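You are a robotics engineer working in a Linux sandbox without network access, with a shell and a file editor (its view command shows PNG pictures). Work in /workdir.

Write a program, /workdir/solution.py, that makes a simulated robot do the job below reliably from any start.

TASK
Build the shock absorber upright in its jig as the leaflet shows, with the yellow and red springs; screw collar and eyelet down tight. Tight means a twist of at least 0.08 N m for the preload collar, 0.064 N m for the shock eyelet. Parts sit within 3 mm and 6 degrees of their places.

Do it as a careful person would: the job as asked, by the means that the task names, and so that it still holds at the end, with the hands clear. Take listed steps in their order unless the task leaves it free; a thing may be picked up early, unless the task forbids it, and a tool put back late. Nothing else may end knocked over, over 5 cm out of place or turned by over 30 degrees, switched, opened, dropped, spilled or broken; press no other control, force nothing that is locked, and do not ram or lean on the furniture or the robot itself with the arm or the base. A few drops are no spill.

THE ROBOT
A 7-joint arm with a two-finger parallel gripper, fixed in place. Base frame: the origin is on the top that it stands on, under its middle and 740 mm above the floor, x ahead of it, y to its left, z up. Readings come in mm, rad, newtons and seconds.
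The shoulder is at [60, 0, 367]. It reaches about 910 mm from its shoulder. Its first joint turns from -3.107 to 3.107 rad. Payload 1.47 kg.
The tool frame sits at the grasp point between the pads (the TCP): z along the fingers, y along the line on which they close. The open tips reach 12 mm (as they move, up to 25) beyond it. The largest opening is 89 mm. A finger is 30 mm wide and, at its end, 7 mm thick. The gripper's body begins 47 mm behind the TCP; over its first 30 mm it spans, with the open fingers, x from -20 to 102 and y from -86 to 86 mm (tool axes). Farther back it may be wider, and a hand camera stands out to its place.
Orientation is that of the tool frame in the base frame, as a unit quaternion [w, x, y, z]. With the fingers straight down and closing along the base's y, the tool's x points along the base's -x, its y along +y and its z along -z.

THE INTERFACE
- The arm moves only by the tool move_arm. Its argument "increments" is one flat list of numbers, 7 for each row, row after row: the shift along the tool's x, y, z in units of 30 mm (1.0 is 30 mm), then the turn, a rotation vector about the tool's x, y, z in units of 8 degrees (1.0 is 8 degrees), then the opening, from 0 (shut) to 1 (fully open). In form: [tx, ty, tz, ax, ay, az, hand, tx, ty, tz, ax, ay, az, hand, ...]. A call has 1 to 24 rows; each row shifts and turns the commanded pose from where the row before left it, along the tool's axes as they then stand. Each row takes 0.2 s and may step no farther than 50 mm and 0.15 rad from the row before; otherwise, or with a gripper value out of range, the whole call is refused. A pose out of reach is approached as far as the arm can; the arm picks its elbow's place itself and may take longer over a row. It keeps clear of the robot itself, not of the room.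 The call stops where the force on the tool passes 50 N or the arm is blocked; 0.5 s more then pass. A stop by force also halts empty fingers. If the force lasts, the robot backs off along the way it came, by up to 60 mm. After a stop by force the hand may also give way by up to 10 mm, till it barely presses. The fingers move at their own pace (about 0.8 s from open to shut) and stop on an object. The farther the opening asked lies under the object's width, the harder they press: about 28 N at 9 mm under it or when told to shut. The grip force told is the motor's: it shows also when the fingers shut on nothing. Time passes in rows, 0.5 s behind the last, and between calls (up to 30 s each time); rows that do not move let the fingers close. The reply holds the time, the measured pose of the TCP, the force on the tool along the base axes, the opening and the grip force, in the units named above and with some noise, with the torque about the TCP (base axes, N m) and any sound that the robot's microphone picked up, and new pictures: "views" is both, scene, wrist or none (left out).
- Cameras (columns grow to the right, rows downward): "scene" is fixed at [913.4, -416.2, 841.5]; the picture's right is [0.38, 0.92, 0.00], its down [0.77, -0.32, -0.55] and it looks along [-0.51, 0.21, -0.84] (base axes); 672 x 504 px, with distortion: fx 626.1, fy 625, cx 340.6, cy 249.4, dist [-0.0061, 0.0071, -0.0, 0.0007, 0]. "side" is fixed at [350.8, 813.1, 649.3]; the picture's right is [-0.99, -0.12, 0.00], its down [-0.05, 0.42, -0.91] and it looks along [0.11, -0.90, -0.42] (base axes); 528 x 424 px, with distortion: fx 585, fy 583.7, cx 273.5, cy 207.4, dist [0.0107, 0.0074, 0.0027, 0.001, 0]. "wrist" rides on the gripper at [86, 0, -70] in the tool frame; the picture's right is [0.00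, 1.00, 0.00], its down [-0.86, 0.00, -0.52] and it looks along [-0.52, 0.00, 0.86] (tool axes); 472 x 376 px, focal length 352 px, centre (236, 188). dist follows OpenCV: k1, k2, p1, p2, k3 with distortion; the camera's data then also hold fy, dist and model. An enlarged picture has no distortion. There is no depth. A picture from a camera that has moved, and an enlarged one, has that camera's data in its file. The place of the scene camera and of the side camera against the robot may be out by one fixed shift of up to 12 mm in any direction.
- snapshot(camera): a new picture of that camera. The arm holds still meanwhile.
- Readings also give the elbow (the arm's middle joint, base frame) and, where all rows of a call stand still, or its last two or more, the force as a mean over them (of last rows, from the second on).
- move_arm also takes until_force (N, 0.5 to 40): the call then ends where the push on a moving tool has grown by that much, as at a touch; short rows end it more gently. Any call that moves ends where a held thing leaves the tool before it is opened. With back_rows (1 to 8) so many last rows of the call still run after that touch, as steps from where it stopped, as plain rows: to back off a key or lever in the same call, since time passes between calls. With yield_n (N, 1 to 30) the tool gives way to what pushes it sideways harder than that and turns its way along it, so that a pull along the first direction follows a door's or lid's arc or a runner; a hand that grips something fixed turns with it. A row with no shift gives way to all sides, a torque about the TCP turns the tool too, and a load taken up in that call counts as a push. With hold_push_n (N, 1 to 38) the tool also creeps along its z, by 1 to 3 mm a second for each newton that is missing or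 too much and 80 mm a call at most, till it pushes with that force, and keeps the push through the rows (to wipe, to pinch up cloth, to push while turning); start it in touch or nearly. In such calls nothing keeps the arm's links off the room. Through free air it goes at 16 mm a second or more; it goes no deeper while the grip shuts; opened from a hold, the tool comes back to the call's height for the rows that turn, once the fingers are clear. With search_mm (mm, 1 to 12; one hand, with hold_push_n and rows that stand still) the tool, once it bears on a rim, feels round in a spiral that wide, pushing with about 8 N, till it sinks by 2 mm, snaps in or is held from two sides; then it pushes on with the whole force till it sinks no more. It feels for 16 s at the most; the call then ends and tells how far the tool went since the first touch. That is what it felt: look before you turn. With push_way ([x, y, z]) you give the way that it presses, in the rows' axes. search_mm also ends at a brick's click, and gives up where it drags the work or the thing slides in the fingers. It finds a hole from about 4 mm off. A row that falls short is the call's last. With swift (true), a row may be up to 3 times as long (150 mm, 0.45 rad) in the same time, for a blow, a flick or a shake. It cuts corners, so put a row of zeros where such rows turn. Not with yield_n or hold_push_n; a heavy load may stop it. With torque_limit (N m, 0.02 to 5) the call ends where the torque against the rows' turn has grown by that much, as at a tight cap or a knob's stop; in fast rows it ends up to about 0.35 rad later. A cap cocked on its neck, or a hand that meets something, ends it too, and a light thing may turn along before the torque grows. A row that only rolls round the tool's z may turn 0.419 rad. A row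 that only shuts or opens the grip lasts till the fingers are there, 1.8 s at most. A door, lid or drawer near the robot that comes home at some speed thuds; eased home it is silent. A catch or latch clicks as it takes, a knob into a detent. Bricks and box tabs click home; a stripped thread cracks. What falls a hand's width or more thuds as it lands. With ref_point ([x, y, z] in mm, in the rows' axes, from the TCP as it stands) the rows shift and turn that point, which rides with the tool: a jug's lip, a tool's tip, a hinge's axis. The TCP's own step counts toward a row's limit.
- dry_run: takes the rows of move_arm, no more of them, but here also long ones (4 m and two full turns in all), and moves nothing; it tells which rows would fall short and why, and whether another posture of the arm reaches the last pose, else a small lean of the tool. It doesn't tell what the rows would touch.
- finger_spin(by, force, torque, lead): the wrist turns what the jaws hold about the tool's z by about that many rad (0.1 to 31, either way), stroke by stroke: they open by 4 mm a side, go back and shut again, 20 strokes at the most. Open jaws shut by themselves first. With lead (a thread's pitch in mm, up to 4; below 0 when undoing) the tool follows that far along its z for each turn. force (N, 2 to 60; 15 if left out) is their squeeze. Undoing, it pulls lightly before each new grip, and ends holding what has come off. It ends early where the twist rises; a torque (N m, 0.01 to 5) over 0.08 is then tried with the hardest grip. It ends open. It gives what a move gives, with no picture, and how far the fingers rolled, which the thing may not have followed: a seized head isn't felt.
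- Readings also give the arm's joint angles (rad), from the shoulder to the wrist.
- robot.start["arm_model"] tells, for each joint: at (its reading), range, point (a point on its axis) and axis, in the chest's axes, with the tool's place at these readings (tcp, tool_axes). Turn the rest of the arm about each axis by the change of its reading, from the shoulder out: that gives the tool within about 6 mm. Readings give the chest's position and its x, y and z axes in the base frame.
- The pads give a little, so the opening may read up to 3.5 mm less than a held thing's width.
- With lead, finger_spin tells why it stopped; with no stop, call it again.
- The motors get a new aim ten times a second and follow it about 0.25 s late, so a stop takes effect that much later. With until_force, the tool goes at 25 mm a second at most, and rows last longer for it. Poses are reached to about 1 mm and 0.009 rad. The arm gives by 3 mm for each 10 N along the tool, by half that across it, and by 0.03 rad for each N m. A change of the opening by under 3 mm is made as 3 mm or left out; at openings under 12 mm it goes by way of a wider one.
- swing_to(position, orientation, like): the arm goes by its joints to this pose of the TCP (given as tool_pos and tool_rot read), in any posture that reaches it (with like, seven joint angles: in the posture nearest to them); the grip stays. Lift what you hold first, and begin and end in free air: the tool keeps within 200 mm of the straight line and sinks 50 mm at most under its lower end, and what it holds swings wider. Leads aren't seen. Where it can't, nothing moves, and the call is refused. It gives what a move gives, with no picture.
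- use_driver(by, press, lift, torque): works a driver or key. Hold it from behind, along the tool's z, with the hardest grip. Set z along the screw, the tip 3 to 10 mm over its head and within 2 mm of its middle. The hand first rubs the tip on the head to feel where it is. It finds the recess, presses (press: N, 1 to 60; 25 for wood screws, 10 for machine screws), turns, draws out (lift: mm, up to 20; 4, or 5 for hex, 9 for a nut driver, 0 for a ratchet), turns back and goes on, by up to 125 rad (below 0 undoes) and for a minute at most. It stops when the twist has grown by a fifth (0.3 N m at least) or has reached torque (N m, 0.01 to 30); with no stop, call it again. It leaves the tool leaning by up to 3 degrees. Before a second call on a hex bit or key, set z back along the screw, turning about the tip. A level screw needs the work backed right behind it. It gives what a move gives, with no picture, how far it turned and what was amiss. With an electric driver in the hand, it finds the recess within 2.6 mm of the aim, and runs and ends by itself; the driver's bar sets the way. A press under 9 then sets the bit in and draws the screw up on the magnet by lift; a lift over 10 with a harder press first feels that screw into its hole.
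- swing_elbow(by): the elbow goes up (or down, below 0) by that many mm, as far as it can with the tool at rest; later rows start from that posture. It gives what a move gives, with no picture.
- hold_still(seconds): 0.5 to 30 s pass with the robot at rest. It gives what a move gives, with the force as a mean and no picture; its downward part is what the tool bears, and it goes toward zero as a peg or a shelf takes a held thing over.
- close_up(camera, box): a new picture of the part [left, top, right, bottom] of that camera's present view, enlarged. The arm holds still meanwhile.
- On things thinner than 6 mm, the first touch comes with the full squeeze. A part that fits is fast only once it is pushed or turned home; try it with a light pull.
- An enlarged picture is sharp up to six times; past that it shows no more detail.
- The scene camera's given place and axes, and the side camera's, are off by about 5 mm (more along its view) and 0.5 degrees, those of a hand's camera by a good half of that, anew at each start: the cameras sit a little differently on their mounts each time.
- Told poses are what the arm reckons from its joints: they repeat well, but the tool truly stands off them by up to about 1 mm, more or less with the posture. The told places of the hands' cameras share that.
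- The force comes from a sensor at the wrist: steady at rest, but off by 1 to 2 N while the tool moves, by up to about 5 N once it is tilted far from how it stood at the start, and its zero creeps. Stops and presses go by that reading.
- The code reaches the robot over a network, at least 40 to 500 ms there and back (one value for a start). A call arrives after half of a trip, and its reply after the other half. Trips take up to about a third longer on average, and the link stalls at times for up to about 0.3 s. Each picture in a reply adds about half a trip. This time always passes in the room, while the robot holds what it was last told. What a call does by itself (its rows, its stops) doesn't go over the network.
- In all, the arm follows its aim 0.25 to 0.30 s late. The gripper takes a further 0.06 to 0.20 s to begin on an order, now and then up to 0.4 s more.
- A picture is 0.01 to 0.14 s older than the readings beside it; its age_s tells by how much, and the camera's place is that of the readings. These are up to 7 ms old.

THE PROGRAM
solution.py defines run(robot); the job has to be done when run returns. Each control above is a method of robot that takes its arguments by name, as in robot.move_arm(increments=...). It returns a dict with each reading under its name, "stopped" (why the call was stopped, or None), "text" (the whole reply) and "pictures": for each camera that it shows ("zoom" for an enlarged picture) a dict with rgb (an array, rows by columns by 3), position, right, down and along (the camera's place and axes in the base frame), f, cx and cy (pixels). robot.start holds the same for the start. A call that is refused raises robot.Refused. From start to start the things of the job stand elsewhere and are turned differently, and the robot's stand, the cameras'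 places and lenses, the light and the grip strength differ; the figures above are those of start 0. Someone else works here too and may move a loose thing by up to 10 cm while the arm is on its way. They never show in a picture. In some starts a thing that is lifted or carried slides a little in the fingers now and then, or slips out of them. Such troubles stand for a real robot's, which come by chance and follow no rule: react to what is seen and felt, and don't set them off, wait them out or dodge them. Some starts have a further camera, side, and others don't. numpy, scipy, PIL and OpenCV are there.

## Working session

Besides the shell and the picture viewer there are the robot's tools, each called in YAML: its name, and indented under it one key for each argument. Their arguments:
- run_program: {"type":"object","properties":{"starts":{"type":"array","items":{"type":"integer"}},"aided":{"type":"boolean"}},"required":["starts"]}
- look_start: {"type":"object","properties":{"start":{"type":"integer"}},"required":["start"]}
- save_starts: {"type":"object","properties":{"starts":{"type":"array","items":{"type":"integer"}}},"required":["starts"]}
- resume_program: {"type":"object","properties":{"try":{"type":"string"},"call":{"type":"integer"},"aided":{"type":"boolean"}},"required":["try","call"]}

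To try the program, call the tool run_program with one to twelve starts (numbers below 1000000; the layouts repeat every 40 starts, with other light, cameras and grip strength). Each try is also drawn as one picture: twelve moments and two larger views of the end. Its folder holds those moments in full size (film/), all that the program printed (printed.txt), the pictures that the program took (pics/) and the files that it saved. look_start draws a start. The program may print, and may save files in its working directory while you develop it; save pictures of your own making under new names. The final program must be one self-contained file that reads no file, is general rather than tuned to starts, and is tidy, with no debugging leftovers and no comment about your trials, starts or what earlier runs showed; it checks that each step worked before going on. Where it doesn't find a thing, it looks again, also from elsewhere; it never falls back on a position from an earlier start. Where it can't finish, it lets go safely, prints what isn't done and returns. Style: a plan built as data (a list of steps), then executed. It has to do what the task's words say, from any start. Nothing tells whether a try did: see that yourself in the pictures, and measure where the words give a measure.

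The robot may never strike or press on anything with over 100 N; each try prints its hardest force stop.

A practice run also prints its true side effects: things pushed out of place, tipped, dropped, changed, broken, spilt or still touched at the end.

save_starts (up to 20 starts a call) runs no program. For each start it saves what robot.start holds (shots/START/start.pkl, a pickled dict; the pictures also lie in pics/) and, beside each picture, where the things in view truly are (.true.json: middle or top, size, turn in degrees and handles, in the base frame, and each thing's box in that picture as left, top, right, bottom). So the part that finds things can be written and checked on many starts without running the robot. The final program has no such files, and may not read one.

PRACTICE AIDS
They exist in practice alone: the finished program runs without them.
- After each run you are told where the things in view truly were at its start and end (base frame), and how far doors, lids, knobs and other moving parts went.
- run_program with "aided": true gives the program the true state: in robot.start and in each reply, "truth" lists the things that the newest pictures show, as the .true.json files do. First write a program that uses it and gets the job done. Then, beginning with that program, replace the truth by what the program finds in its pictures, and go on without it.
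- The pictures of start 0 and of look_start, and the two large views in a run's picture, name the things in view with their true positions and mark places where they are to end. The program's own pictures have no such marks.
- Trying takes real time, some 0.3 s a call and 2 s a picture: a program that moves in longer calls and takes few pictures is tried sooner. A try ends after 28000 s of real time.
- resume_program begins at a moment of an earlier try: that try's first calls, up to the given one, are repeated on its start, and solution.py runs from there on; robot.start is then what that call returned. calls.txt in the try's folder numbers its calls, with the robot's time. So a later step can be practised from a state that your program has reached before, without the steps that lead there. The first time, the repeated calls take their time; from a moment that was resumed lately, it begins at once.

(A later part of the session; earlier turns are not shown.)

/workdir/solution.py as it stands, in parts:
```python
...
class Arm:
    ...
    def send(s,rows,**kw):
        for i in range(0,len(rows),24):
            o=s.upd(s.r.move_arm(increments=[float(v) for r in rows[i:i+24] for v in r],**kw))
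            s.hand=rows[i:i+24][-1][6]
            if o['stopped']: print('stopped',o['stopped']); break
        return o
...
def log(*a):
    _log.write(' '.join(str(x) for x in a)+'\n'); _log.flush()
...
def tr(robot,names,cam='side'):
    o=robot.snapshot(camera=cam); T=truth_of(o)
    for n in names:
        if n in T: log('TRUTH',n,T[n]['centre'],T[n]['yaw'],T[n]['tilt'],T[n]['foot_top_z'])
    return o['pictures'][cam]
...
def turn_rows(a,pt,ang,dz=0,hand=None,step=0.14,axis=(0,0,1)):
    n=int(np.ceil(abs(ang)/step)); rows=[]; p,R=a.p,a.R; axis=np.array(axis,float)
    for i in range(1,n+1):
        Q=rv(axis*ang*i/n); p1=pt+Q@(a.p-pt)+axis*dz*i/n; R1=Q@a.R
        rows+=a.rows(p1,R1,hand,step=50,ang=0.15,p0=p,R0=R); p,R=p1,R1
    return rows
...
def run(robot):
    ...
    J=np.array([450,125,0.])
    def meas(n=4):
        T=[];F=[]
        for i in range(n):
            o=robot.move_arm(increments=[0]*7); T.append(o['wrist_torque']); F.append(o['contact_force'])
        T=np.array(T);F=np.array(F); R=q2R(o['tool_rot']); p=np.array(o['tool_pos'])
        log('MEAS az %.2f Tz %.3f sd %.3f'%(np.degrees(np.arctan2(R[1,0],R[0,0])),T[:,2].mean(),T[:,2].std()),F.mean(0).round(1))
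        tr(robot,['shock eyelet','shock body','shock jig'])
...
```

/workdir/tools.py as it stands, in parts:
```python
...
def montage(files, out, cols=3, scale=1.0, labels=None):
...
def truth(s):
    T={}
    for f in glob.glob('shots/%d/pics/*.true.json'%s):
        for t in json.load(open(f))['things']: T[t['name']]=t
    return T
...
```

resume_program:
  try: "015_start7"
  call: 295
  aided: true

```text
start 7: the program ran to its end; ended at 558 s after 116 calls; force stops 0; side effects: shock eyelet is still touched; picture: runs/017_start7/film.png
truly, at the start (base frame, mm): shock body middle [628.0, 236.0, 26.0], turned -90.0 degrees; short spring middle [630.0, 13.0, 26.0], turned -22.0 degrees; spring coupler middle [428.0, 284.0, 15.0], turned 99.0 degrees; long red spring middle [266.0, 299.0, 43.0], turned -175.0 degrees; spring cup middle [308.0, 32.0, 15.0], turned 102.0 degrees; preload collar middle [546.0, 100.0, 15.0], turned 36.0 degrees; shock eyelet middle [272.0, 213.0, 14.0], turned 49.0 degrees; shock kit board middle [450.0, 160.0, 12.0], turned 180.0 degrees; long green spring middle [240.0, 100.0, 43.0], turned 180.0 degrees; shock jig middle [450.0, 125.0, 28.0], turned 180.0 degrees
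truly, at the end (base frame, mm): shock body middle [450.0, 125.0, 115.0], turned 170.0 degrees; short spring middle [450.0, 126.0, 86.0], turned -29.0 degrees; spring coupler middle [450.0, 125.0, 107.0], turned 90.0 degrees; long red spring middle [450.0, 125.0, 145.0], turned 174.0 degrees; spring cup middle [450.0, 125.0, 182.0], turned 90.0 degrees; preload collar middle [450.0, 125.0, 67.0], turned 27.0 degrees; shock eyelet middle [450.0, 125.0, 207.0], turned -144.0 degrees; shock jig middle [450.0, 125.0, 28.0], turned 174.0 degrees; shock kit board middle [450.0, 160.0, 12.0], turned 180.0 degrees; long green spring middle [240.0, 100.0, 43.0], turned 180.0 degrees; shock leaflet middle [371.0, -166.0, 133.0], turned 173.0 degrees
```

```bash
cd /workdir; d=$(ls -d runs/*/ | sort | tail -1); cat $d/log.txt | grep -E "MEAS|TRUTH" | sed 's/TRUTH shock//; s/\.0\([], ]\)/\1/g' | paste - - - - | cut -c1-220; grep -v -E "MEAS|TRUTH" $d/log.txt | grep -o "{.*" | grep -v "mean force" | head
```

```text
MEAS az -122.10 Tz 0.070 sd 0.019 [ 0.6 -0.1  0. ]	 eyelet [450, 125, 207] -122 0 [189, 226]	 body [450, 125, 115] 171 0 [27, 203]	 jig [450, 125, 28] 174 0 [8, 48]
MEAS az -123.38 Tz 0.080 sd 0.022 [0.7 0.2 0.2]	 eyelet [450, 125, 207] -124 0 [189, 226]	 body [450, 125, 115] 171 0 [27, 203]	 jig [450, 125, 28] 174 0 [8, 48]
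MEAS az -124.46 Tz 0.077 sd 0.017 [0.6 0.5 0.5]	 eyelet [450, 125, 207] -124 0 [189, 226]	 body [450, 125, 115] 171 0 [27, 203]	 jig [450, 125, 28] 174 0 [8, 48]
MEAS az -125.33 Tz 0.067 sd 0.017 [0.6 0.1 0.3]	 eyelet [450, 125, 207] -125 0 [189, 226]	 body [450, 125, 115] 171 0 [27, 203]	 jig [450, 125, 28] 174 0 [8, 48]
MEAS az -126.25 Tz 0.073 sd 0.012 [0.9 0.  0.5]	 eyelet [450, 125, 207] -126 0 [189, 226]	 body [450, 125, 115] 171 0 [27, 203]	 jig [450, 125, 28] 174 0 [8, 48]
MEAS az -127.02 Tz 0.077 sd 0.017 [0.8 0.3 0.4]	 eyelet [450, 125, 207] -127 0 [189, 226]	 body [450, 125, 115] 171 0 [27, 203]	 jig [450, 125, 28] 174 0 [8, 48]
MEAS az -128.15 Tz 0.077 sd 0.025 [ 0.1 -0.3  0.2]	 eyelet [450, 125, 207] -128 0 [189, 226]	 body [450, 125, 115] 171 0 [27, 203]	 jig [450, 125, 28] 174 0 [8, 48]
MEAS az -129.07 Tz 0.077 sd 0.017 [-0.2 -0.2  0.2]	 eyelet [450, 125, 207] -129 0 [189, 226]	 body [450, 125, 115] 171 0 [27, 203]	 jig [450, 125, 28] 174 0 [8, 48]
MEAS az -130.20 Tz 0.077 sd 0.017 [0.6 0.4 0.1]	 eyelet [450, 125, 207] -130 0 [189, 226]	 body [450, 125, 115] 171 0 [27, 203]	 jig [450, 125, 28] 174 0 [8, 48]
MEAS az -131.07 Tz 0.077 sd 0.017 [0.6 0.3 0.2]	 eyelet [450, 125, 207] -131 0 [189, 226]	 body [450, 125, 115] 171 0 [27, 203]	 jig [450, 125, 28] 174 0 [8, 48]
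MEAS az -132.35 Tz 0.083 sd 0.021 [0.8 0.4 0.2]	 eyelet [450, 125, 207] -132 0 [189, 226]	 body [450, 125, 115] 171 0 [27, 203]	 jig [450, 125, 28] 174 0 [8, 48]
MEAS az -133.33 Tz 0.080 sd 0.022 [0.8 0.3 0.4]	 eyelet [450, 125, 207] -133 0 [189, 226]	 body [450, 125, 115] 171 0 [27, 203]	 jig [450, 125, 28] 174 0 [8, 48]
MEAS az -134.20 Tz 0.087 sd 0.017 [0.8 0.6 0.3]	 eyelet [450, 125, 207] -134 0 [189, 226]	 body [450, 125, 115] 171 0 [27, 203]	 jig [450, 125, 28] 174 0 [8, 48]
MEAS az -135.08 Tz 0.083 sd 0.021 [0.7 0.5 0.2]	 eyelet [450, 125, 207] -135 0 [189, 226]	 body [450, 125, 115] 171 0 [27, 203]	 jig [450, 125, 28] 174 0 [8, 48]
MEAS az -136.42 Tz 0.097 sd 0.025 [0.9 0.4 0.3]	 eyelet [450, 125, 207] -136 0 [189, 226]	 body [450, 125, 115] 171 0 [27, 203]	 jig [450, 125, 28] 174 0 [8, 48]
MEAS az -137.29 Tz 0.080 sd 0.022 [0.7 0.3 0.5]	 eyelet [450, 125, 207] -137 0 [189, 226]	 body [450, 125, 115] 171 0 [27, 203]	 jig [450, 125, 28] 174 0 [8, 48]
MEAS az -138.16 Tz 0.077 sd 0.017 [0.6 0.5 0.3]	 eyelet [450, 125, 207] -138 0 [189, 226]	 body [450, 125, 115] 171 0 [27, 203]	 jig [450, 125, 28] 174 0 [8, 48]
MEAS az -139.14 Tz 0.080 sd 0.022 [0.6 0.7 0.3]	 eyelet [450, 125, 207] -139 0 [189, 226]	 body [450, 125, 115] 171 0 [27, 203]	 jig [450, 125, 28] 174 0 [8, 48]
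MEAS az -140.01 Tz 0.083 sd 0.019 [0.5 0.5 0.6]	 eyelet [450, 125, 207] -140 0 [189, 226]	 body [450, 125, 115] 171 0 [27, 203]	 jig [450, 125, 28] 174 0 [8, 48]
MEAS az -141.10 Tz 0.087 sd 0.025 [0.5 0.7 0.4]	 eyelet [450, 125, 207] -141 0 [189, 226]	 body [450, 125, 115] 171 0 [27, 203]	 jig [450, 125, 28] 174 0 [8, 48]
MEAS az -142.44 Tz 0.100 sd 0.029 [0.6 0.5 0.4]	 eyelet [450, 125, 207] -142 0 [189, 226]	 body [450, 125, 115] 170 0 [27, 203]	 jig [450, 125, 28] 174 0 [8, 48]
MEAS az -143.27 Tz 0.087 sd 0.017 [0.7 0.5 0.5]	 eyelet [450, 125, 207] -143 0 [189, 226]	 body [450, 125, 115] 170 0 [27, 203]	 jig [450, 125, 28] 174 0 [8, 48]
MEAS az -144.25 Tz 0.090 sd 0.022 [0.5 0.2 0.7]	 eyelet [450, 125, 207] -144 0 [189, 226]	 body [450, 125, 115] 170 0 [27, 203]	 jig [450, 125, 28] 174 0 [8, 48]
```

```bash
cd /workdir; python3 - <<'EOF'
s=open('solution.py').read()
s=s[:s.index("    def meas")]+'''    for k in range(24):
        o=a.send([[0,0,0,0,0,(2 if k<16 else 1.5)/8,0]]*4); o2=robot.move_arm(increments=[0]*7); o3=robot.move_arm(increments=[0]*7)
        log('MEAS az %.1f'%np.degrees(np.arctan2(a.R[1,0],a.R[0,0])),o['wrist_torque'][2],o2['wrist_torque'][2],o3['wrist_torque'][2],o3['contact_force'],o['joint angles'][6])
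        tr(robot,['shock eyelet','shock body','shock jig'])
'''
open('solution.py','w').write(s)
EOF
```

```text
(no output)
```

resume_program:
  try: "015_start7"
  call: 295
  aided: true

```text
start 7: the program ran to its end; ended at 552 s after 96 calls; force stops 0; side effects: shock eyelet is still touched; picture: runs/018_start7/film.png
truly, at the start (base frame, mm): shock body middle [628.0, 236.0, 26.0], turned -90.0 degrees; short spring middle [630.0, 13.0, 26.0], turned -22.0 degrees; spring coupler middle [428.0, 284.0, 15.0], turned 99.0 degrees; long red spring middle [266.0, 299.0, 43.0], turned -175.0 degrees; spring cup middle [308.0, 32.0, 15.0], turned 102.0 degrees; preload collar middle [546.0, 100.0, 15.0], turned 36.0 degrees; shock eyelet middle [272.0, 213.0, 14.0], turned 49.0 degrees; shock kit board middle [450.0, 160.0, 12.0], turned 180.0 degrees; long green spring middle [240.0, 100.0, 43.0], turned 180.0 degrees; shock jig middle [450.0, 125.0, 28.0], turned 180.0 degrees
truly, at the end (base frame, mm): shock body middle [450.0, 119.0, 116.0], turned 165.0 degrees; short spring middle [450.0, 121.0, 88.0], turned -35.0 degrees; spring coupler middle [450.0, 120.0, 108.0], turned 83.0 degrees; long red spring middle [449.0, 117.0, 146.0], turned 167.0 degrees; spring cup middle [448.0, 116.0, 183.0], turned 82.0 degrees; preload collar middle [451.0, 122.0, 68.0], turned 21.0 degrees; shock eyelet middle [447.0, 114.0, 208.0], turned 146.0 degrees; shock jig middle [452.0, 123.0, 28.0], turned 165.0 degrees; shock kit board middle [450.0, 160.0, 12.0], turned 180.0 degrees; long green spring middle [240.0, 100.0, 43.0], turned 180.0 degrees; shock leaflet middle [371.0, -166.0, 133.0], turned 173.0 degrees
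```

```bash
cd /workdir; d=$(ls -d runs/*/ | sort | tail -1); cat $d/log.txt | grep -E "MEAS|TRUTH" | sed 's/TRUTH shock//; s/\.0\([], ]\)/\1/g' | paste - - - - | cut -c1-220; grep -v -E "MEAS|TRUTH" $d/log.txt | grep -o "{.*" | grep -v "mean force" | head
```

```text
MEAS az -70 0.07 0.04 0.04 [0.5, 0.2, 0.1] 1.524	 eyelet [450, 125, 208] -70 0 [189, 226]	 body [450, 125, 115] 172 0 [27, 203]	 jig [450, 125, 28] 175 0 [8, 48]
MEAS az -78.4 0.08 0.05 0.04 [0.6, 0, 0.1] 1.67	 eyelet [450, 125, 208] -79 0 [189, 226]	 body [450, 125, 115] 171 0 [27, 203]	 jig [450, 125, 28] 175 0 [8, 48]
MEAS az -86.1 0.11 0.05 0.04 [0.5, 0.2, 0.4] 1.806	 eyelet [450, 125, 207] -87 0 [189, 226]	 body [450, 125, 115] 171 0 [27, 203]	 jig [450, 125, 28] 174 0 [8, 48]
MEAS az -94.1 0.1 0.05 0.04 [0.8, 0.3, 0.1] 1.944	 eyelet [450, 125, 207] -94 0 [189, 226]	 body [450, 125, 115] 171 0 [27, 203]	 jig [450, 125, 28] 174 0 [8, 48]
MEAS az -102.1 0.12 0.07 0.05 [0.3, 0.3, -0.2] 2.084	 eyelet [450, 125, 207] -102 0 [189, 226]	 body [450, 125, 115] 171 0 [27, 203]	 jig [450, 125, 28] 174 0 [8, 48]
MEAS az -110 0.13 0.08 0.06 [0.5, 0.5, 0.4] 2.22	 eyelet [450, 125, 207] -110 0 [189, 226]	 body [450, 125, 115] 171 0 [27, 203]	 jig [450, 125, 28] 174 0 [8, 48]
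MEAS az -118 0.16 0.09 0.07 [0.8, 0.4, 0] 2.36	 eyelet [450, 125, 207] -118 0 [189, 226]	 body [450, 125, 115] 171 0 [27, 203]	 jig [450, 125, 28] 174 0 [8, 48]
MEAS az -126.3 0.2 0.12 0.08 [0.7, 0.7, 0] 2.499	 eyelet [450, 125, 207] -126 0 [189, 226]	 body [450, 125, 115] 171 0 [27, 203]	 jig [450, 125, 28] 174 0 [8, 48]
MEAS az -133.8 0.2 0.12 0.08 [0.9, 0.5, 0] 2.634	 eyelet [450, 125, 207] -134 0 [189, 226]	 body [450, 125, 115] 171 0 [27, 203]	 jig [450, 125, 28] 174 0 [8, 48]
MEAS az -142 0.21 0.13 0.09 [0.4, 0, 0.2] 2.777	 eyelet [450, 125, 207] -142 0 [189, 226]	 body [450, 125, 115] 171 0 [27, 203]	 jig [450, 125, 28] 174 0 [8, 48]
MEAS az -149.8 0.25 0.15 0.11 [0.8, 0.2, 0.4] 2.908	 eyelet [450, 125, 207] -150 0 [189, 226]	 body [450, 125, 115] 171 0 [27, 203]	 jig [450, 125, 28] 174 0 [8, 48]
MEAS az -157.9 0.26 0.16 0.12 [0.7, 0.2, 0.4] 3.049	 eyelet [450, 125, 207] -158 0 [189, 226]	 body [450, 125, 115] 171 0 [27, 203]	 jig [450, 125, 28] 174 0 [8, 48]
MEAS az -165.7 0.28 0.18 0.13 [0.7, 0.7, 0] 3.044	 eyelet [451, 125, 207] -165 0 [189, 226]	 body [450, 125, 115] 171 0 [27, 203]	 jig [450, 125, 28] 174 0 [8, 48]
MEAS az -173.9 0.31 0.2 0.14 [-0.4, 1.5, 3.2] 3.056	 eyelet [451, 125, 207] -173 0 [189, 226]	 body [450, 125, 115] 170 0 [27, 203]	 jig [450, 125, 28] 174 0 [8, 48]
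MEAS az 178.3 0.32 0.22 0.16 [0.7, 0.9, 0.7] 3.061	 eyelet [450, 125, 207] 179 0 [189, 226]	 body [450, 125, 115] 170 0 [27, 203]	 jig [450, 125, 28] 174 0 [8, 48]
MEAS az 170.5 0.37 0.25 0.17 [0.6, 1.5, -0.2] 3.044	 eyelet [450, 124, 207] 171 0 [189, 226]	 body [450, 125, 115] 170 0 [27, 203]	 jig [450, 125, 28] 174 0 [8, 48]
MEAS az 164.4 0.35 0.25 0.19 [0.5, 1.6, 0.3] 3.049	 eyelet [450, 124, 207] 165 0 [189, 226]	 body [450, 125, 115] 170 0 [27, 203]	 jig [450, 125, 28] 173 0 [8, 48]
MEAS az 158.6 0.39 0.28 0.2 [0.6, 0.9, -0.1] 3.044	 eyelet [450, 125, 207] 160 0 [189, 226]	 body [450, 125, 115] 170 0 [27, 203]	 jig [450, 125, 28] 173 0 [8, 48]
MEAS az 152.3 0.42 0.26 0.2 [0.5, 1, 0.3] 3.049	 eyelet [450, 124, 207] 154 0 [189, 226]	 body [450, 125, 115] 169 0 [27, 203]	 jig [450, 125, 28] 173 0 [8, 48]
MEAS az 147.5 0.12 0.12 0.12 [2.2, 0.7, 2.2] 3.058	 eyelet [450, 123, 209] 148 1 [190, 227]	 body [451, 124, 116] 164 1 [28, 204]	 jig [452, 125, 28] 167 0 [8, 48]
MEAS az 147.4 0.18 0.15 0.13 [2.6, 1.3, -0.7] 3.056	 eyelet [449, 122, 208] 148 1 [190, 227]	 body [450, 124, 116] 164 1 [28, 204]	 jig [452, 125, 28] 167 0 [8, 48]
MEAS az 147 0.18 0.16 0.19 [3.6, 2.2, -3.1] 3.054	 eyelet [449, 120, 208] 147 2 [189, 227]	 body [450, 122, 116] 165 2 [27, 204]	 jig [452, 125, 28] 167 0 [8, 48]
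MEAS az 146.5 0.22 0.18 0.14 [2, 3.1, -1.9] 3.054	 eyelet [448, 118, 208] 147 2 [189, 227]	 body [450, 121, 116] 165 2 [27, 204]	 jig [452, 124, 28] 167 0 [8, 48]
MEAS az 145.5 0.1 0.09 0.08 [3.7, 3.1, -3.9] 3.061	 eyelet [447, 115, 208] 146 3 [189, 227]	 body [450, 119, 116] 165 3 [27, 205]	 jig [452, 123, 28] 165 0 [8, 48]
```

```bash
cd /workdir; sed -n '118,128p' runs/010_start7/calls.txt | tr '\n' ';'; python3 - <<'EOF'
s=open('solution.py').read()
s=s[:s.index("    for k in range(24)")]+'''    for k in range(19):
        o=a.send(turn_rows(a,J,-np.radians(8 if k<14 else 4.5),dz=-0.03,step=np.radians(2.01))); o2=robot.move_arm(increments=[0]*7); o3=robot.move_arm(increments=[0]*7)
        log('MEAS az %.1f'%np.degrees(np.arctan2(a.R[1,2],a.R[0,2])),o['wrist_torque'][2],o2['wrist_torque'][2],o3['wrist_torque'][2],o3['contact_force'])
        tr(robot,['preload collar','shock body','shock jig'])
'''
open('solution.py','w').write(s)
EOF
```

```text
118 197.1 s move_arm;119 202.6 s move_arm;120 203.8 s move_arm;121 203.9 s snapshot;122 205.1 s move_arm;123 209.5 s move_arm;124 211.1 s move_arm;125 212.7 s move_arm;126 218.1 s move_arm;127 219.3 s move_arm;128 219.3 s snapshot;
```

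resume_program:
  try: "010_start7"
  call: 125
  aided: true

```text
start 7: the program ran to its end; ended at 271 s after 76 calls; force stops 0; side effects: shock collar is still touched; picture: runs/019_start7/film.png
truly, at the start (base frame, mm): shock body middle [628.0, 236.0, 26.0], turned -90.0 degrees; short spring middle [630.0, 13.0, 26.0], turned -22.0 degrees; spring coupler middle [428.0, 284.0, 15.0], turned 99.0 degrees; long red spring middle [266.0, 299.0, 43.0], turned -175.0 degrees; spring cup middle [308.0, 32.0, 15.0], turned 102.0 degrees; preload collar middle [546.0, 100.0, 15.0], turned 36.0 degrees; shock eyelet middle [272.0, 213.0, 14.0], turned 49.0 degrees; shock kit board middle [450.0, 160.0, 12.0], turned 180.0 degrees; long green spring middle [240.0, 100.0, 43.0], turned 180.0 degrees; shock jig middle [450.0, 125.0, 28.0], turned 180.0 degrees
truly, at the end (base frame, mm): shock body middle [449.0, 124.0, 115.0], turned 175.0 degrees; short spring middle [630.0, 13.0, 26.0], turned -22.0 degrees; spring coupler middle [428.0, 284.0, 15.0], turned 99.0 degrees; long red spring middle [266.0, 299.0, 43.0], turned -175.0 degrees; spring cup middle [308.0, 32.0, 15.0], turned 102.0 degrees; preload collar middle [450.0, 124.0, 68.0], turned 31.0 degrees; shock eyelet middle [272.0, 213.0, 14.0], turned 49.0 degrees; shock jig middle [450.0, 124.0, 28.0], turned 179.0 degrees; shock kit board middle [450.0, 160.0, 12.0], turned 180.0 degrees; long green spring middle [240.0, 100.0, 43.0], turned 180.0 degrees; shock leaflet middle [371.0, -166.0, 133.0], turned 173.0 degrees
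```

```bash
cd /workdir; d=$(ls -d runs/*/ | sort | tail -1); cat $d/log.txt | grep -E "MEAS|TRUTH" | sed 's/TRUTH [a-z]*//; s/\.0\([], ]\)/\1/g' | paste - - - - | cut -c1-220; grep -v -E "MEAS|TRUTH" $d/log.txt | grep -o "{.*" | grep -v "mean force" | head
```

```text
MEAS az -37.8 0.08 0.1 0.1 [-1.5, 3.2, -0.5]	 collar [450, 124, 68] 157 1 [61, 74]	 body [450, 124, 115] 180 1 [27, 203]	 jig [450, 125, 28] -180 0 [8, 48]
MEAS az -45.8 0.11 0.1 0.09 [-0.2, 1, -1.2]	 collar [450, 124, 67] 149 1 [61, 74]	 body [450, 124, 115] 180 1 [27, 203]	 jig [450, 125, 28] -180 0 [8, 48]
MEAS az -53.9 0.08 0.09 0.07 [-0.1, 2.6, -0.6]	 collar [450, 124, 67] 141 1 [61, 74]	 body [450, 124, 115] 179 1 [27, 203]	 jig [450, 125, 28] -180 0 [8, 48]
MEAS az -61.8 0.02 0.05 0.06 [0.4, 0.8, -0.5]	 collar [450, 124, 67] 133 1 [61, 74]	 body [449, 124, 115] 180 1 [27, 203]	 jig [450, 125, 28] -180 0 [8, 48]
MEAS az -69.9 0.01 0.02 0.01 [-0.5, 2.7, -0.4]	 collar [450, 124, 67] 125 1 [61, 74]	 body [450, 124, 115] 180 1 [27, 203]	 jig [450, 125, 28] -180 0 [8, 48]
MEAS az -77.9 -0.01 0 0 [-0.1, 3.4, -0.3]	 collar [450, 124, 67] 117 1 [61, 74]	 body [449, 124, 115] 180 1 [27, 203]	 jig [450, 125, 28] -180 0 [8, 48]
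MEAS az -86.1 -0.11 -0.11 -0.06 [0.7, 2.9, -0.1]	 collar [450, 124, 67] 109 1 [60, 74]	 body [449, 124, 115] 180 1 [27, 203]	 jig [450, 125, 28] -180 0 [8, 48]
MEAS az -94.1 -0.09 -0.08 -0.09 [1, 3.1, 0]	 collar [450, 124, 67] 101 1 [60, 74]	 body [449, 124, 115] 180 1 [27, 203]	 jig [450, 125, 28] -180 0 [8, 48]
MEAS az -102 -0.1 -0.09 -0.09 [0.9, 2.8, 0.6]	 collar [450, 124, 67] 93 1 [60, 74]	 body [449, 124, 115] 180 1 [27, 203]	 jig [450, 125, 28] -180 0 [8, 48]
MEAS az -110 -0.17 -0.16 -0.16 [1.4, 2.9, 0.5]	 collar [450, 124, 67] 84 1 [60, 74]	 body [449, 124, 115] 180 1 [27, 203]	 jig [450, 125, 28] -180 0 [8, 48]
MEAS az -118 -0.14 -0.18 -0.15 [1.4, 3.1, 0.5]	 collar [450, 124, 68] 76 1 [61, 75]	 body [449, 124, 116] 180 1 [28, 204]	 jig [450, 125, 28] -180 0 [8, 48]
MEAS az -126.2 -0.19 -0.15 -0.15 [1.4, 3.5, 0.3]	 collar [450, 124, 68] 68 1 [61, 75]	 body [449, 124, 115] 180 1 [27, 204]	 jig [450, 125, 28] -180 0 [8, 48]
MEAS az -134 -0.15 -0.15 -0.16 [2.5, 3.5, 1.2]	 collar [450, 124, 68] 61 1 [61, 75]	 body [449, 125, 116] 178 1 [28, 204]	 jig [450, 124, 28] 180 0 [8, 48]
MEAS az -141.9 -0.08 -0.1 -0.1 [1.9, 3.6, 0.8]	 collar [450, 125, 67] 53 1 [60, 74]	 body [449, 125, 115] 177 1 [27, 203]	 jig [450, 124, 28] 180 0 [8, 48]
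MEAS az -145.9 -0.03 -0.06 -0.05 [2.5, 3.6, 1]	 collar [450, 124, 68] 48 1 [60, 75]	 body [449, 125, 115] 177 1 [27, 204]	 jig [450, 124, 28] 180 0 [8, 48]
MEAS az -150.9 -0.03 -0.05 -0.05 [1.9, 3, 1]	 collar [450, 124, 67] 44 1 [60, 75]	 body [449, 124, 115] 177 1 [27, 203]	 jig [450, 124, 28] 180 0 [8, 48]
MEAS az -155 0.01 0.04 0 [1.9, 3.4, 1.4]	 collar [450, 124, 67] 39 1 [60, 75]	 body [449, 125, 115] 177 1 [27, 203]	 jig [450, 124, 28] 180 0 [8, 48]
MEAS az -159.5 0.03 0.03 -0.01 [2.7, 1, 1.5]	 collar [450, 124, 67] 35 1 [60, 74]	 body [449, 125, 115] 177 1 [27, 203]	 jig [450, 124, 28] 180 0 [8, 48]
MEAS az -163.6 0.25 0.23 0.22 [1.7, 2.7, 1.2]	 collar [450, 124, 68] 31 1 [60, 75]	 body [449, 124, 115] 175 1 [27, 204]	 jig [450, 124, 28] 179 0 [8, 48]
```

```bash
cd /workdir; ls; cat base.py; cat tools.py; cat show.sh; ls runs shots/7 shots/7/pics
```

```text
base.py
pics
runs
shots
show.sh
solution.py
start0
tmp
tools.py
import numpy as np, cv2, pickle, time
from scipy.spatial.transform import Rotation as Rot

def unit(v):
    v=np.asarray(v,float); return v/np.linalg.norm(v)
def q2R(q): return Rot.from_quat([q[1],q[2],q[3],q[0]]).as_matrix()
def R2q(R):
    x,y,z,w=Rot.from_matrix(R).as_quat(); return [w,x,y,z]
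def frame(z,x):
    z=unit(z); x=np.asarray(x,float); x=unit(x-z*(x@z)); return np.column_stack([x,np.cross(z,x),z])
def rv(v): return Rot.from_rotvec(v).as_matrix()
CAM_P=np.array([86.,0,-70]); CAM_A=unit([-0.5157,0,0.8568])
class Arm:
    def __init__(s,robot):
        Arm.cur=s; s.r=robot; s.last=robot.start; s.hand=s.last['grip_width']/89.
        s.hand=min(1,s.hand)
        s.p=np.array(s.last['tool_pos']); s.R=q2R(s.last['tool_rot'])
    def upd(s,o):
        s.last=o; s.p=np.array(o['tool_pos']); s.R=q2R(o['tool_rot']); return o
    def rows(s,p,R,hand=None,step=45,ang=0.14,p0=None,R0=None):
        p0=s.p if p0 is None else p0; R0=s.R if R0 is None else R0
        hand=s.hand if hand is None else hand
        d=np.asarray(p)-p0; w=Rot.from_matrix(R0.T@R).as_rotvec()
        n=int(max(1,np.ceil(np.linalg.norm(d)/step),np.ceil(np.linalg.norm(w)/ang)))
        out=[];Rc=R0
        for i in range(n):
            out.append(list(Rc.T@d/n/30)+list(w/n/np.radians(8))+[hand]); Rc=Rc@rv(w/n)
        return out
    def send(s,rows,**kw):
        for i in range(0,len(rows),24):
            o=s.upd(s.r.move_arm(increments=[float(v) for r in rows[i:i+24] for v in r],**kw))
            s.hand=rows[i:i+24][-1][6]
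            if o['stopped']: print('stopped',o['stopped']); break
        return o
    def go(s,p,R=None,hand=None,step=45,ang=0.14,**kw):
        R=s.R if R is None else R
        return s.send(s.rows(p,R,hand,step,ang),**kw)
    def look_pose(s,target,R,dist):
        return np.asarray(target)-R@(CAM_P+CAM_A*dist)
def down(az):
    return frame([0,0,-1],[-np.cos(az),-np.sin(az),0])
def save(name,pic):
    cv2.imwrite(name+'.png',pic['rgb'][:,:,::-1])
    pickle.dump(pic,open(name+'.pkl','wb'))
def truth_of(o):
    t=o['truth']; t=t['things'] if isinstance(t,dict) else t
    return {x['name']:x for x in t}
def project(pic,P):
    d=np.atleast_2d(P)-pic['position']; z=d@pic['along']
    return np.stack([pic['cx']+pic['f']*(d@pic['right'])/z,pic['cy']+pic.get('fy',pic['f'])*(d@pic['down'])/z],-1)
def zoom(robot,cam,pic,P,half_mm,name):
    u,v=project(pic,P)[0]; z=(np.asarray(P)-pic['position'])@pic['along']; h=half_mm*pic['f']/z
    H,W=pic['rgb'].shape[:2]
    o=robot.close_up(camera=cam,box=[float(max(0,u-h*W/H)),float(max(0,v-h)),float(min(W,u+h*W/H)),float(min(H,v+h))])
    z=o['pictures']['zoom']; L=Arm.cur.last; z['tool_pos']=L['tool_pos']; z['tool_rot']=L['tool_rot']; z['grip']=L['grip_width']
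    save(name,z); return o
def brief(o): return 'p %s F %s T %s w %.1f g %.1f stop %s'%(o['tool_pos'],o['contact_force'],o['wrist_torque'],o['grip_width'],o['gripper_force'],o['stopped'])
_log=open('log.txt','w')
def log(*a):
    _log.write(' '.join(str(x) for x in a)+'\n'); _log.flush()
_upd=Arm.upd
def upd(s,o):
    _upd(s,o); ex={k:v for k,v in o.items() if k not in('truth','pictures','text','tool_pos','tool_rot','contact_force','wrist_torque','grip_width','gripper_force','stopped','joint angles','elbow','chest position','chest axes','clock','stopped in row 1',"joints allow a turn about the tool's z of")}
    log('  t%.1f'%o['clock'],brief(o)[:130],'q',np.round(o['joint angles'],2).tolist(),ex or ''); return o
Arm.upd=upd
def tilted(az,th):
    # tool points along az (th>0); th>0: camera low
    return down(az)@rv([0,-th,0])
def tr(robot,names,cam='side'):
    o=robot.snapshot(camera=cam); T=truth_of(o)
    for n in names:
        if n in T: log('TRUTH',n,T[n]['centre'],T[n]['yaw'],T[n]['tilt'],T[n]['foot_top_z'])
    return o['pictures'][cam]
def at(a,pt,G,R=None,**kw):
    R=a.R if R is None else R
    return a.go(np.asarray(pt)-R@np.asarray(G,float),R,**kw)
def grip(a,h,n=2,**kw): return a.send([[0]*6+[h]]*n,**kw)
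def turn_rows(a,pt,ang,dz=0,hand=None,step=0.14,axis=(0,0,1)):
    n=int(np.ceil(abs(ang)/step)); rows=[]; p,R=a.p,a.R; axis=np.array(axis,float)
    for i in range(1,n+1):
        Q=rv(axis*ang*i/n); p1=pt+Q@(a.p-pt)+axis*dz*i/n; R1=Q@a.R
        rows+=a.rows(p1,R1,hand,step=50,ang=0.15,p0=p,R0=R); p,R=p1,R1
    return rows
def begin(robot):
    if 'tool_pos' not in robot.start: robot.start=robot.hold_still(seconds=0.5)
    return Arm(robot)
import numpy as np, cv2, glob, json, pickle, os, sys
def montage(files, out, cols=3, scale=1.0, labels=None):
    ims=[cv2.imread(f) if isinstance(f,str) else f for f in files]
    ims=[cv2.resize(i,None,fx=scale,fy=scale,interpolation=cv2.INTER_AREA if scale<1 else cv2.INTER_CUBIC) for i in ims]
    h=max(i.shape[0] for i in ims); w=max(i.shape[1] for i in ims)
    rows=(len(ims)+cols-1)//cols
    M=np.zeros((rows*h,cols*w,3),np.uint8)
    for k,i in enumerate(ims):
        i=i.copy()
        lab=labels[k] if labels else (files[k] if isinstance(files[k],str) else str(k))
        cv2.putText(i,str(lab)[-40:],(4,14),0,0.45,(0,255,255),1)
        M[(k//cols)*h:(k//cols)*h+i.shape[0],(k%cols)*w:(k%cols)*w+i.shape[1]]=i
    cv2.imwrite(out,M)
def truth(s):
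    T={}
    for f in glob.glob('shots/%d/pics/*.true.json'%s):
        for t in json.load(open(f))['things']: T[t['name']]=t
    return T
def proj(pic,P):
    d=np.asarray(P,float)-pic['position']; z=d@pic['along']
    return np.stack([pic['cx']+pic['f']*(d@pic['right'])/z,pic['cy']+pic.get('fy',pic['f'])*(d@pic['down'])/z],-1)
def rect(pic,o,ex,ey,xr,yr,s=6,grid=10,gain=1.0):
    xs=np.arange(xr[0],xr[1],1/s); ys=np.arange(yr[0],yr[1],1/s)
    P=np.asarray(o,float)+xs[None,:,None]*np.asarray(ex,float)+ys[:,None,None]*np.asarray(ey,float)
    uv=proj(pic,P).astype(np.float32)
    im=cv2.remap(np.ascontiguousarray(pic['rgb'][:,:,::-1]),uv[...,0],uv[...,1],cv2.INTER_CUBIC)
    im=(255*(im/255.)**(1/gain)).astype(np.uint8)
    if grid:
        for x in range(int(np.ceil(xr[0]/grid))*grid,int(xr[1]),grid):
            c=int(round((x-xr[0])*s)); im[::4,c]=(0,255,255); cv2.putText(im,str(x),(c+2,im.shape[0]-4),0,0.4,(0,255,0),1)
        for y in range(int(np.ceil(yr[0]/grid))*grid,int(yr[1]),grid):
            c=int(round((y-yr[0])*s)); im[c,::4]=(0,255,255); cv2.putText(im,str(y),(2,c-2),0,0.4,(0,255,0),1)
    return im
def lp(f): return pickle.load(open(f,'rb'))
def loadpic(f):
    p=json.load(open(f.replace('.png','.json')))
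    for k in ('position','right','down','along'): p[k]=np.array(p[k],float)
    p['rgb']=np.ascontiguousarray(cv2.imread(f)[:,:,::-1]); return p
#!/bin/bash
# show.sh glob cols scale : montage of the latest run's saved pictures
d=$(ls -d runs/*/ | sort | tail -1)
python3 -c "
from tools import *
montage(sorted(glob.glob('$d'+'$1.png')),'tmp/m0.png',cols=${2:-3},scale=${3:-1})"
runs:
003_start5
004_start7
005_start7
006_start7
007_start7
008_start7
009_start7
010_start7
011_start7
012_start7
013_start7
014_start7
015_start7
016_start7
017_start7
018_start7
019_start7

shots/7:
pics
start.pkl

shots/7/pics:
000_scene.json
000_scene.png
000_scene.true.json
000_side.json
000_side.png
000_side.true.json
000_wrist.json
000_wrist.png
000_wrist.true.json
```

View /workdir/start0/pics/000_scene.png

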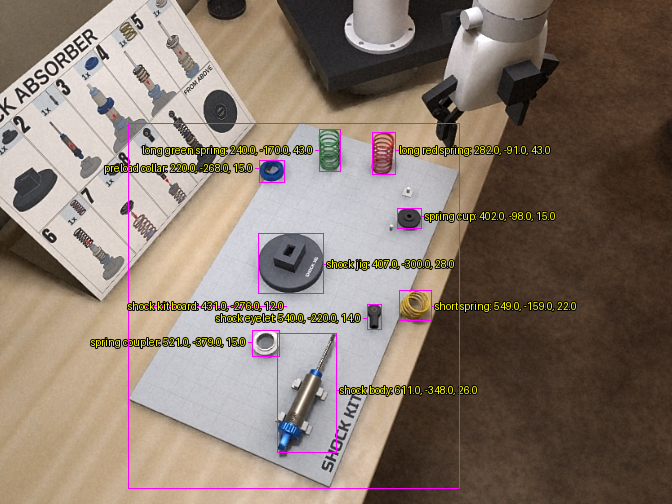

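View /workdir/start0/pics/000_wrist.png

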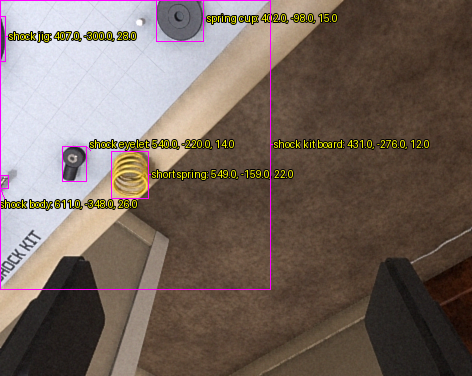

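```bash
cd /workdir; python3 -c "
from tools import *
S=[s for s in range(39) if s!=19]
for k in range(0,len(S),12):
    montage(['shots/%d/pics/000_scene.png'%s for s in S[k:k+12]],'tmp/m%d.png'%(k//12),cols=4,scale=0.72,labels=[str(s) for s in S[k:k+12]])
T=truth(7)
for n,t in T.items(): print(n,t)
"
```

```text
shock body {'name': 'shock body', 'centre': [628.0, 236.0, 26.0], 'size': [30.0, 30.0, 176.0], 'yaw': -90.0, 'tilt': 90, 'foot_top_z': [9.0, 42.0], 'box': [278, 330, 332, 448]}
short spring {'name': 'short spring', 'centre': [630.0, 13.0, 26.0], 'size': [36.0, 36.0, 35.0], 'yaw': -22.0, 'tilt': 0, 'foot_top_z': [8.0, 43.0], 'box': [144, 320, 174, 353]}
spring coupler {'name': 'spring coupler', 'centre': [428.0, 284.0, 15.0], 'size': [38.0, 38.0, 14.0], 'yaw': 99.0, 'tilt': 0, 'foot_top_z': [8.0, 22.0], 'box': [373, 270, 399, 293]}
long red spring {'name': 'long red spring', 'centre': [266.0, 299.0, 43.0], 'size': [36.0, 36.0, 70.0], 'yaw': -175.0, 'tilt': 0, 'foot_top_z': [8.0, 78.0], 'box': [413, 172, 440, 215]}
spring cup {'name': 'spring cup', 'centre': [308.0, 32.0, 15.0], 'size': [38.0, 38.0, 14.0], 'yaw': 102.0, 'tilt': 0, 'foot_top_z': [8.0, 22.0], 'box': [253, 172, 276, 191]}
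preload collar {'name': 'preload collar', 'centre': [546.0, 100.0, 15.0], 'size': [41.0, 41.0, 13.0], 'yaw': 36.0, 'tilt': 0, 'foot_top_z': [8.0, 21.0], 'box': [227, 297, 256, 324]}
shock eyelet {'name': 'shock eyelet', 'centre': [272.0, 213.0, 14.0], 'size': [21.0, 13.0, 37.0], 'yaw': 49.0, 'tilt': 94, 'foot_top_z': [6.0, 22.0], 'box': [363, 187, 385, 203]}
shock kit board {'name': 'shock kit board', 'centre': [450.0, 160.0, 12.0], 'size': [560.0, 300.0, 24.0], 'yaw': 180.0, 'tilt': 0, 'foot_top_z': [0.0, 24.0], 'box': [125, 128, 445, 482]}
long green spring {'name': 'long green spring', 'centre': [240.0, 100.0, 43.0], 'size': [36.0, 36.0, 70.0], 'yaw': 180.0, 'tilt': 0, 'foot_top_z': [8.0, 78.0], 'box': [305, 130, 327, 174]}
shock jig {'name': 'shock jig', 'centre': [450.0, 125.0, 28.0], 'size': [100.0, 100.0, 40.0], 'yaw': 180.0, 'tilt': 0, 'foot_top_z': [8.0, 48.0], 'box': [250, 235, 315, 293]}
```

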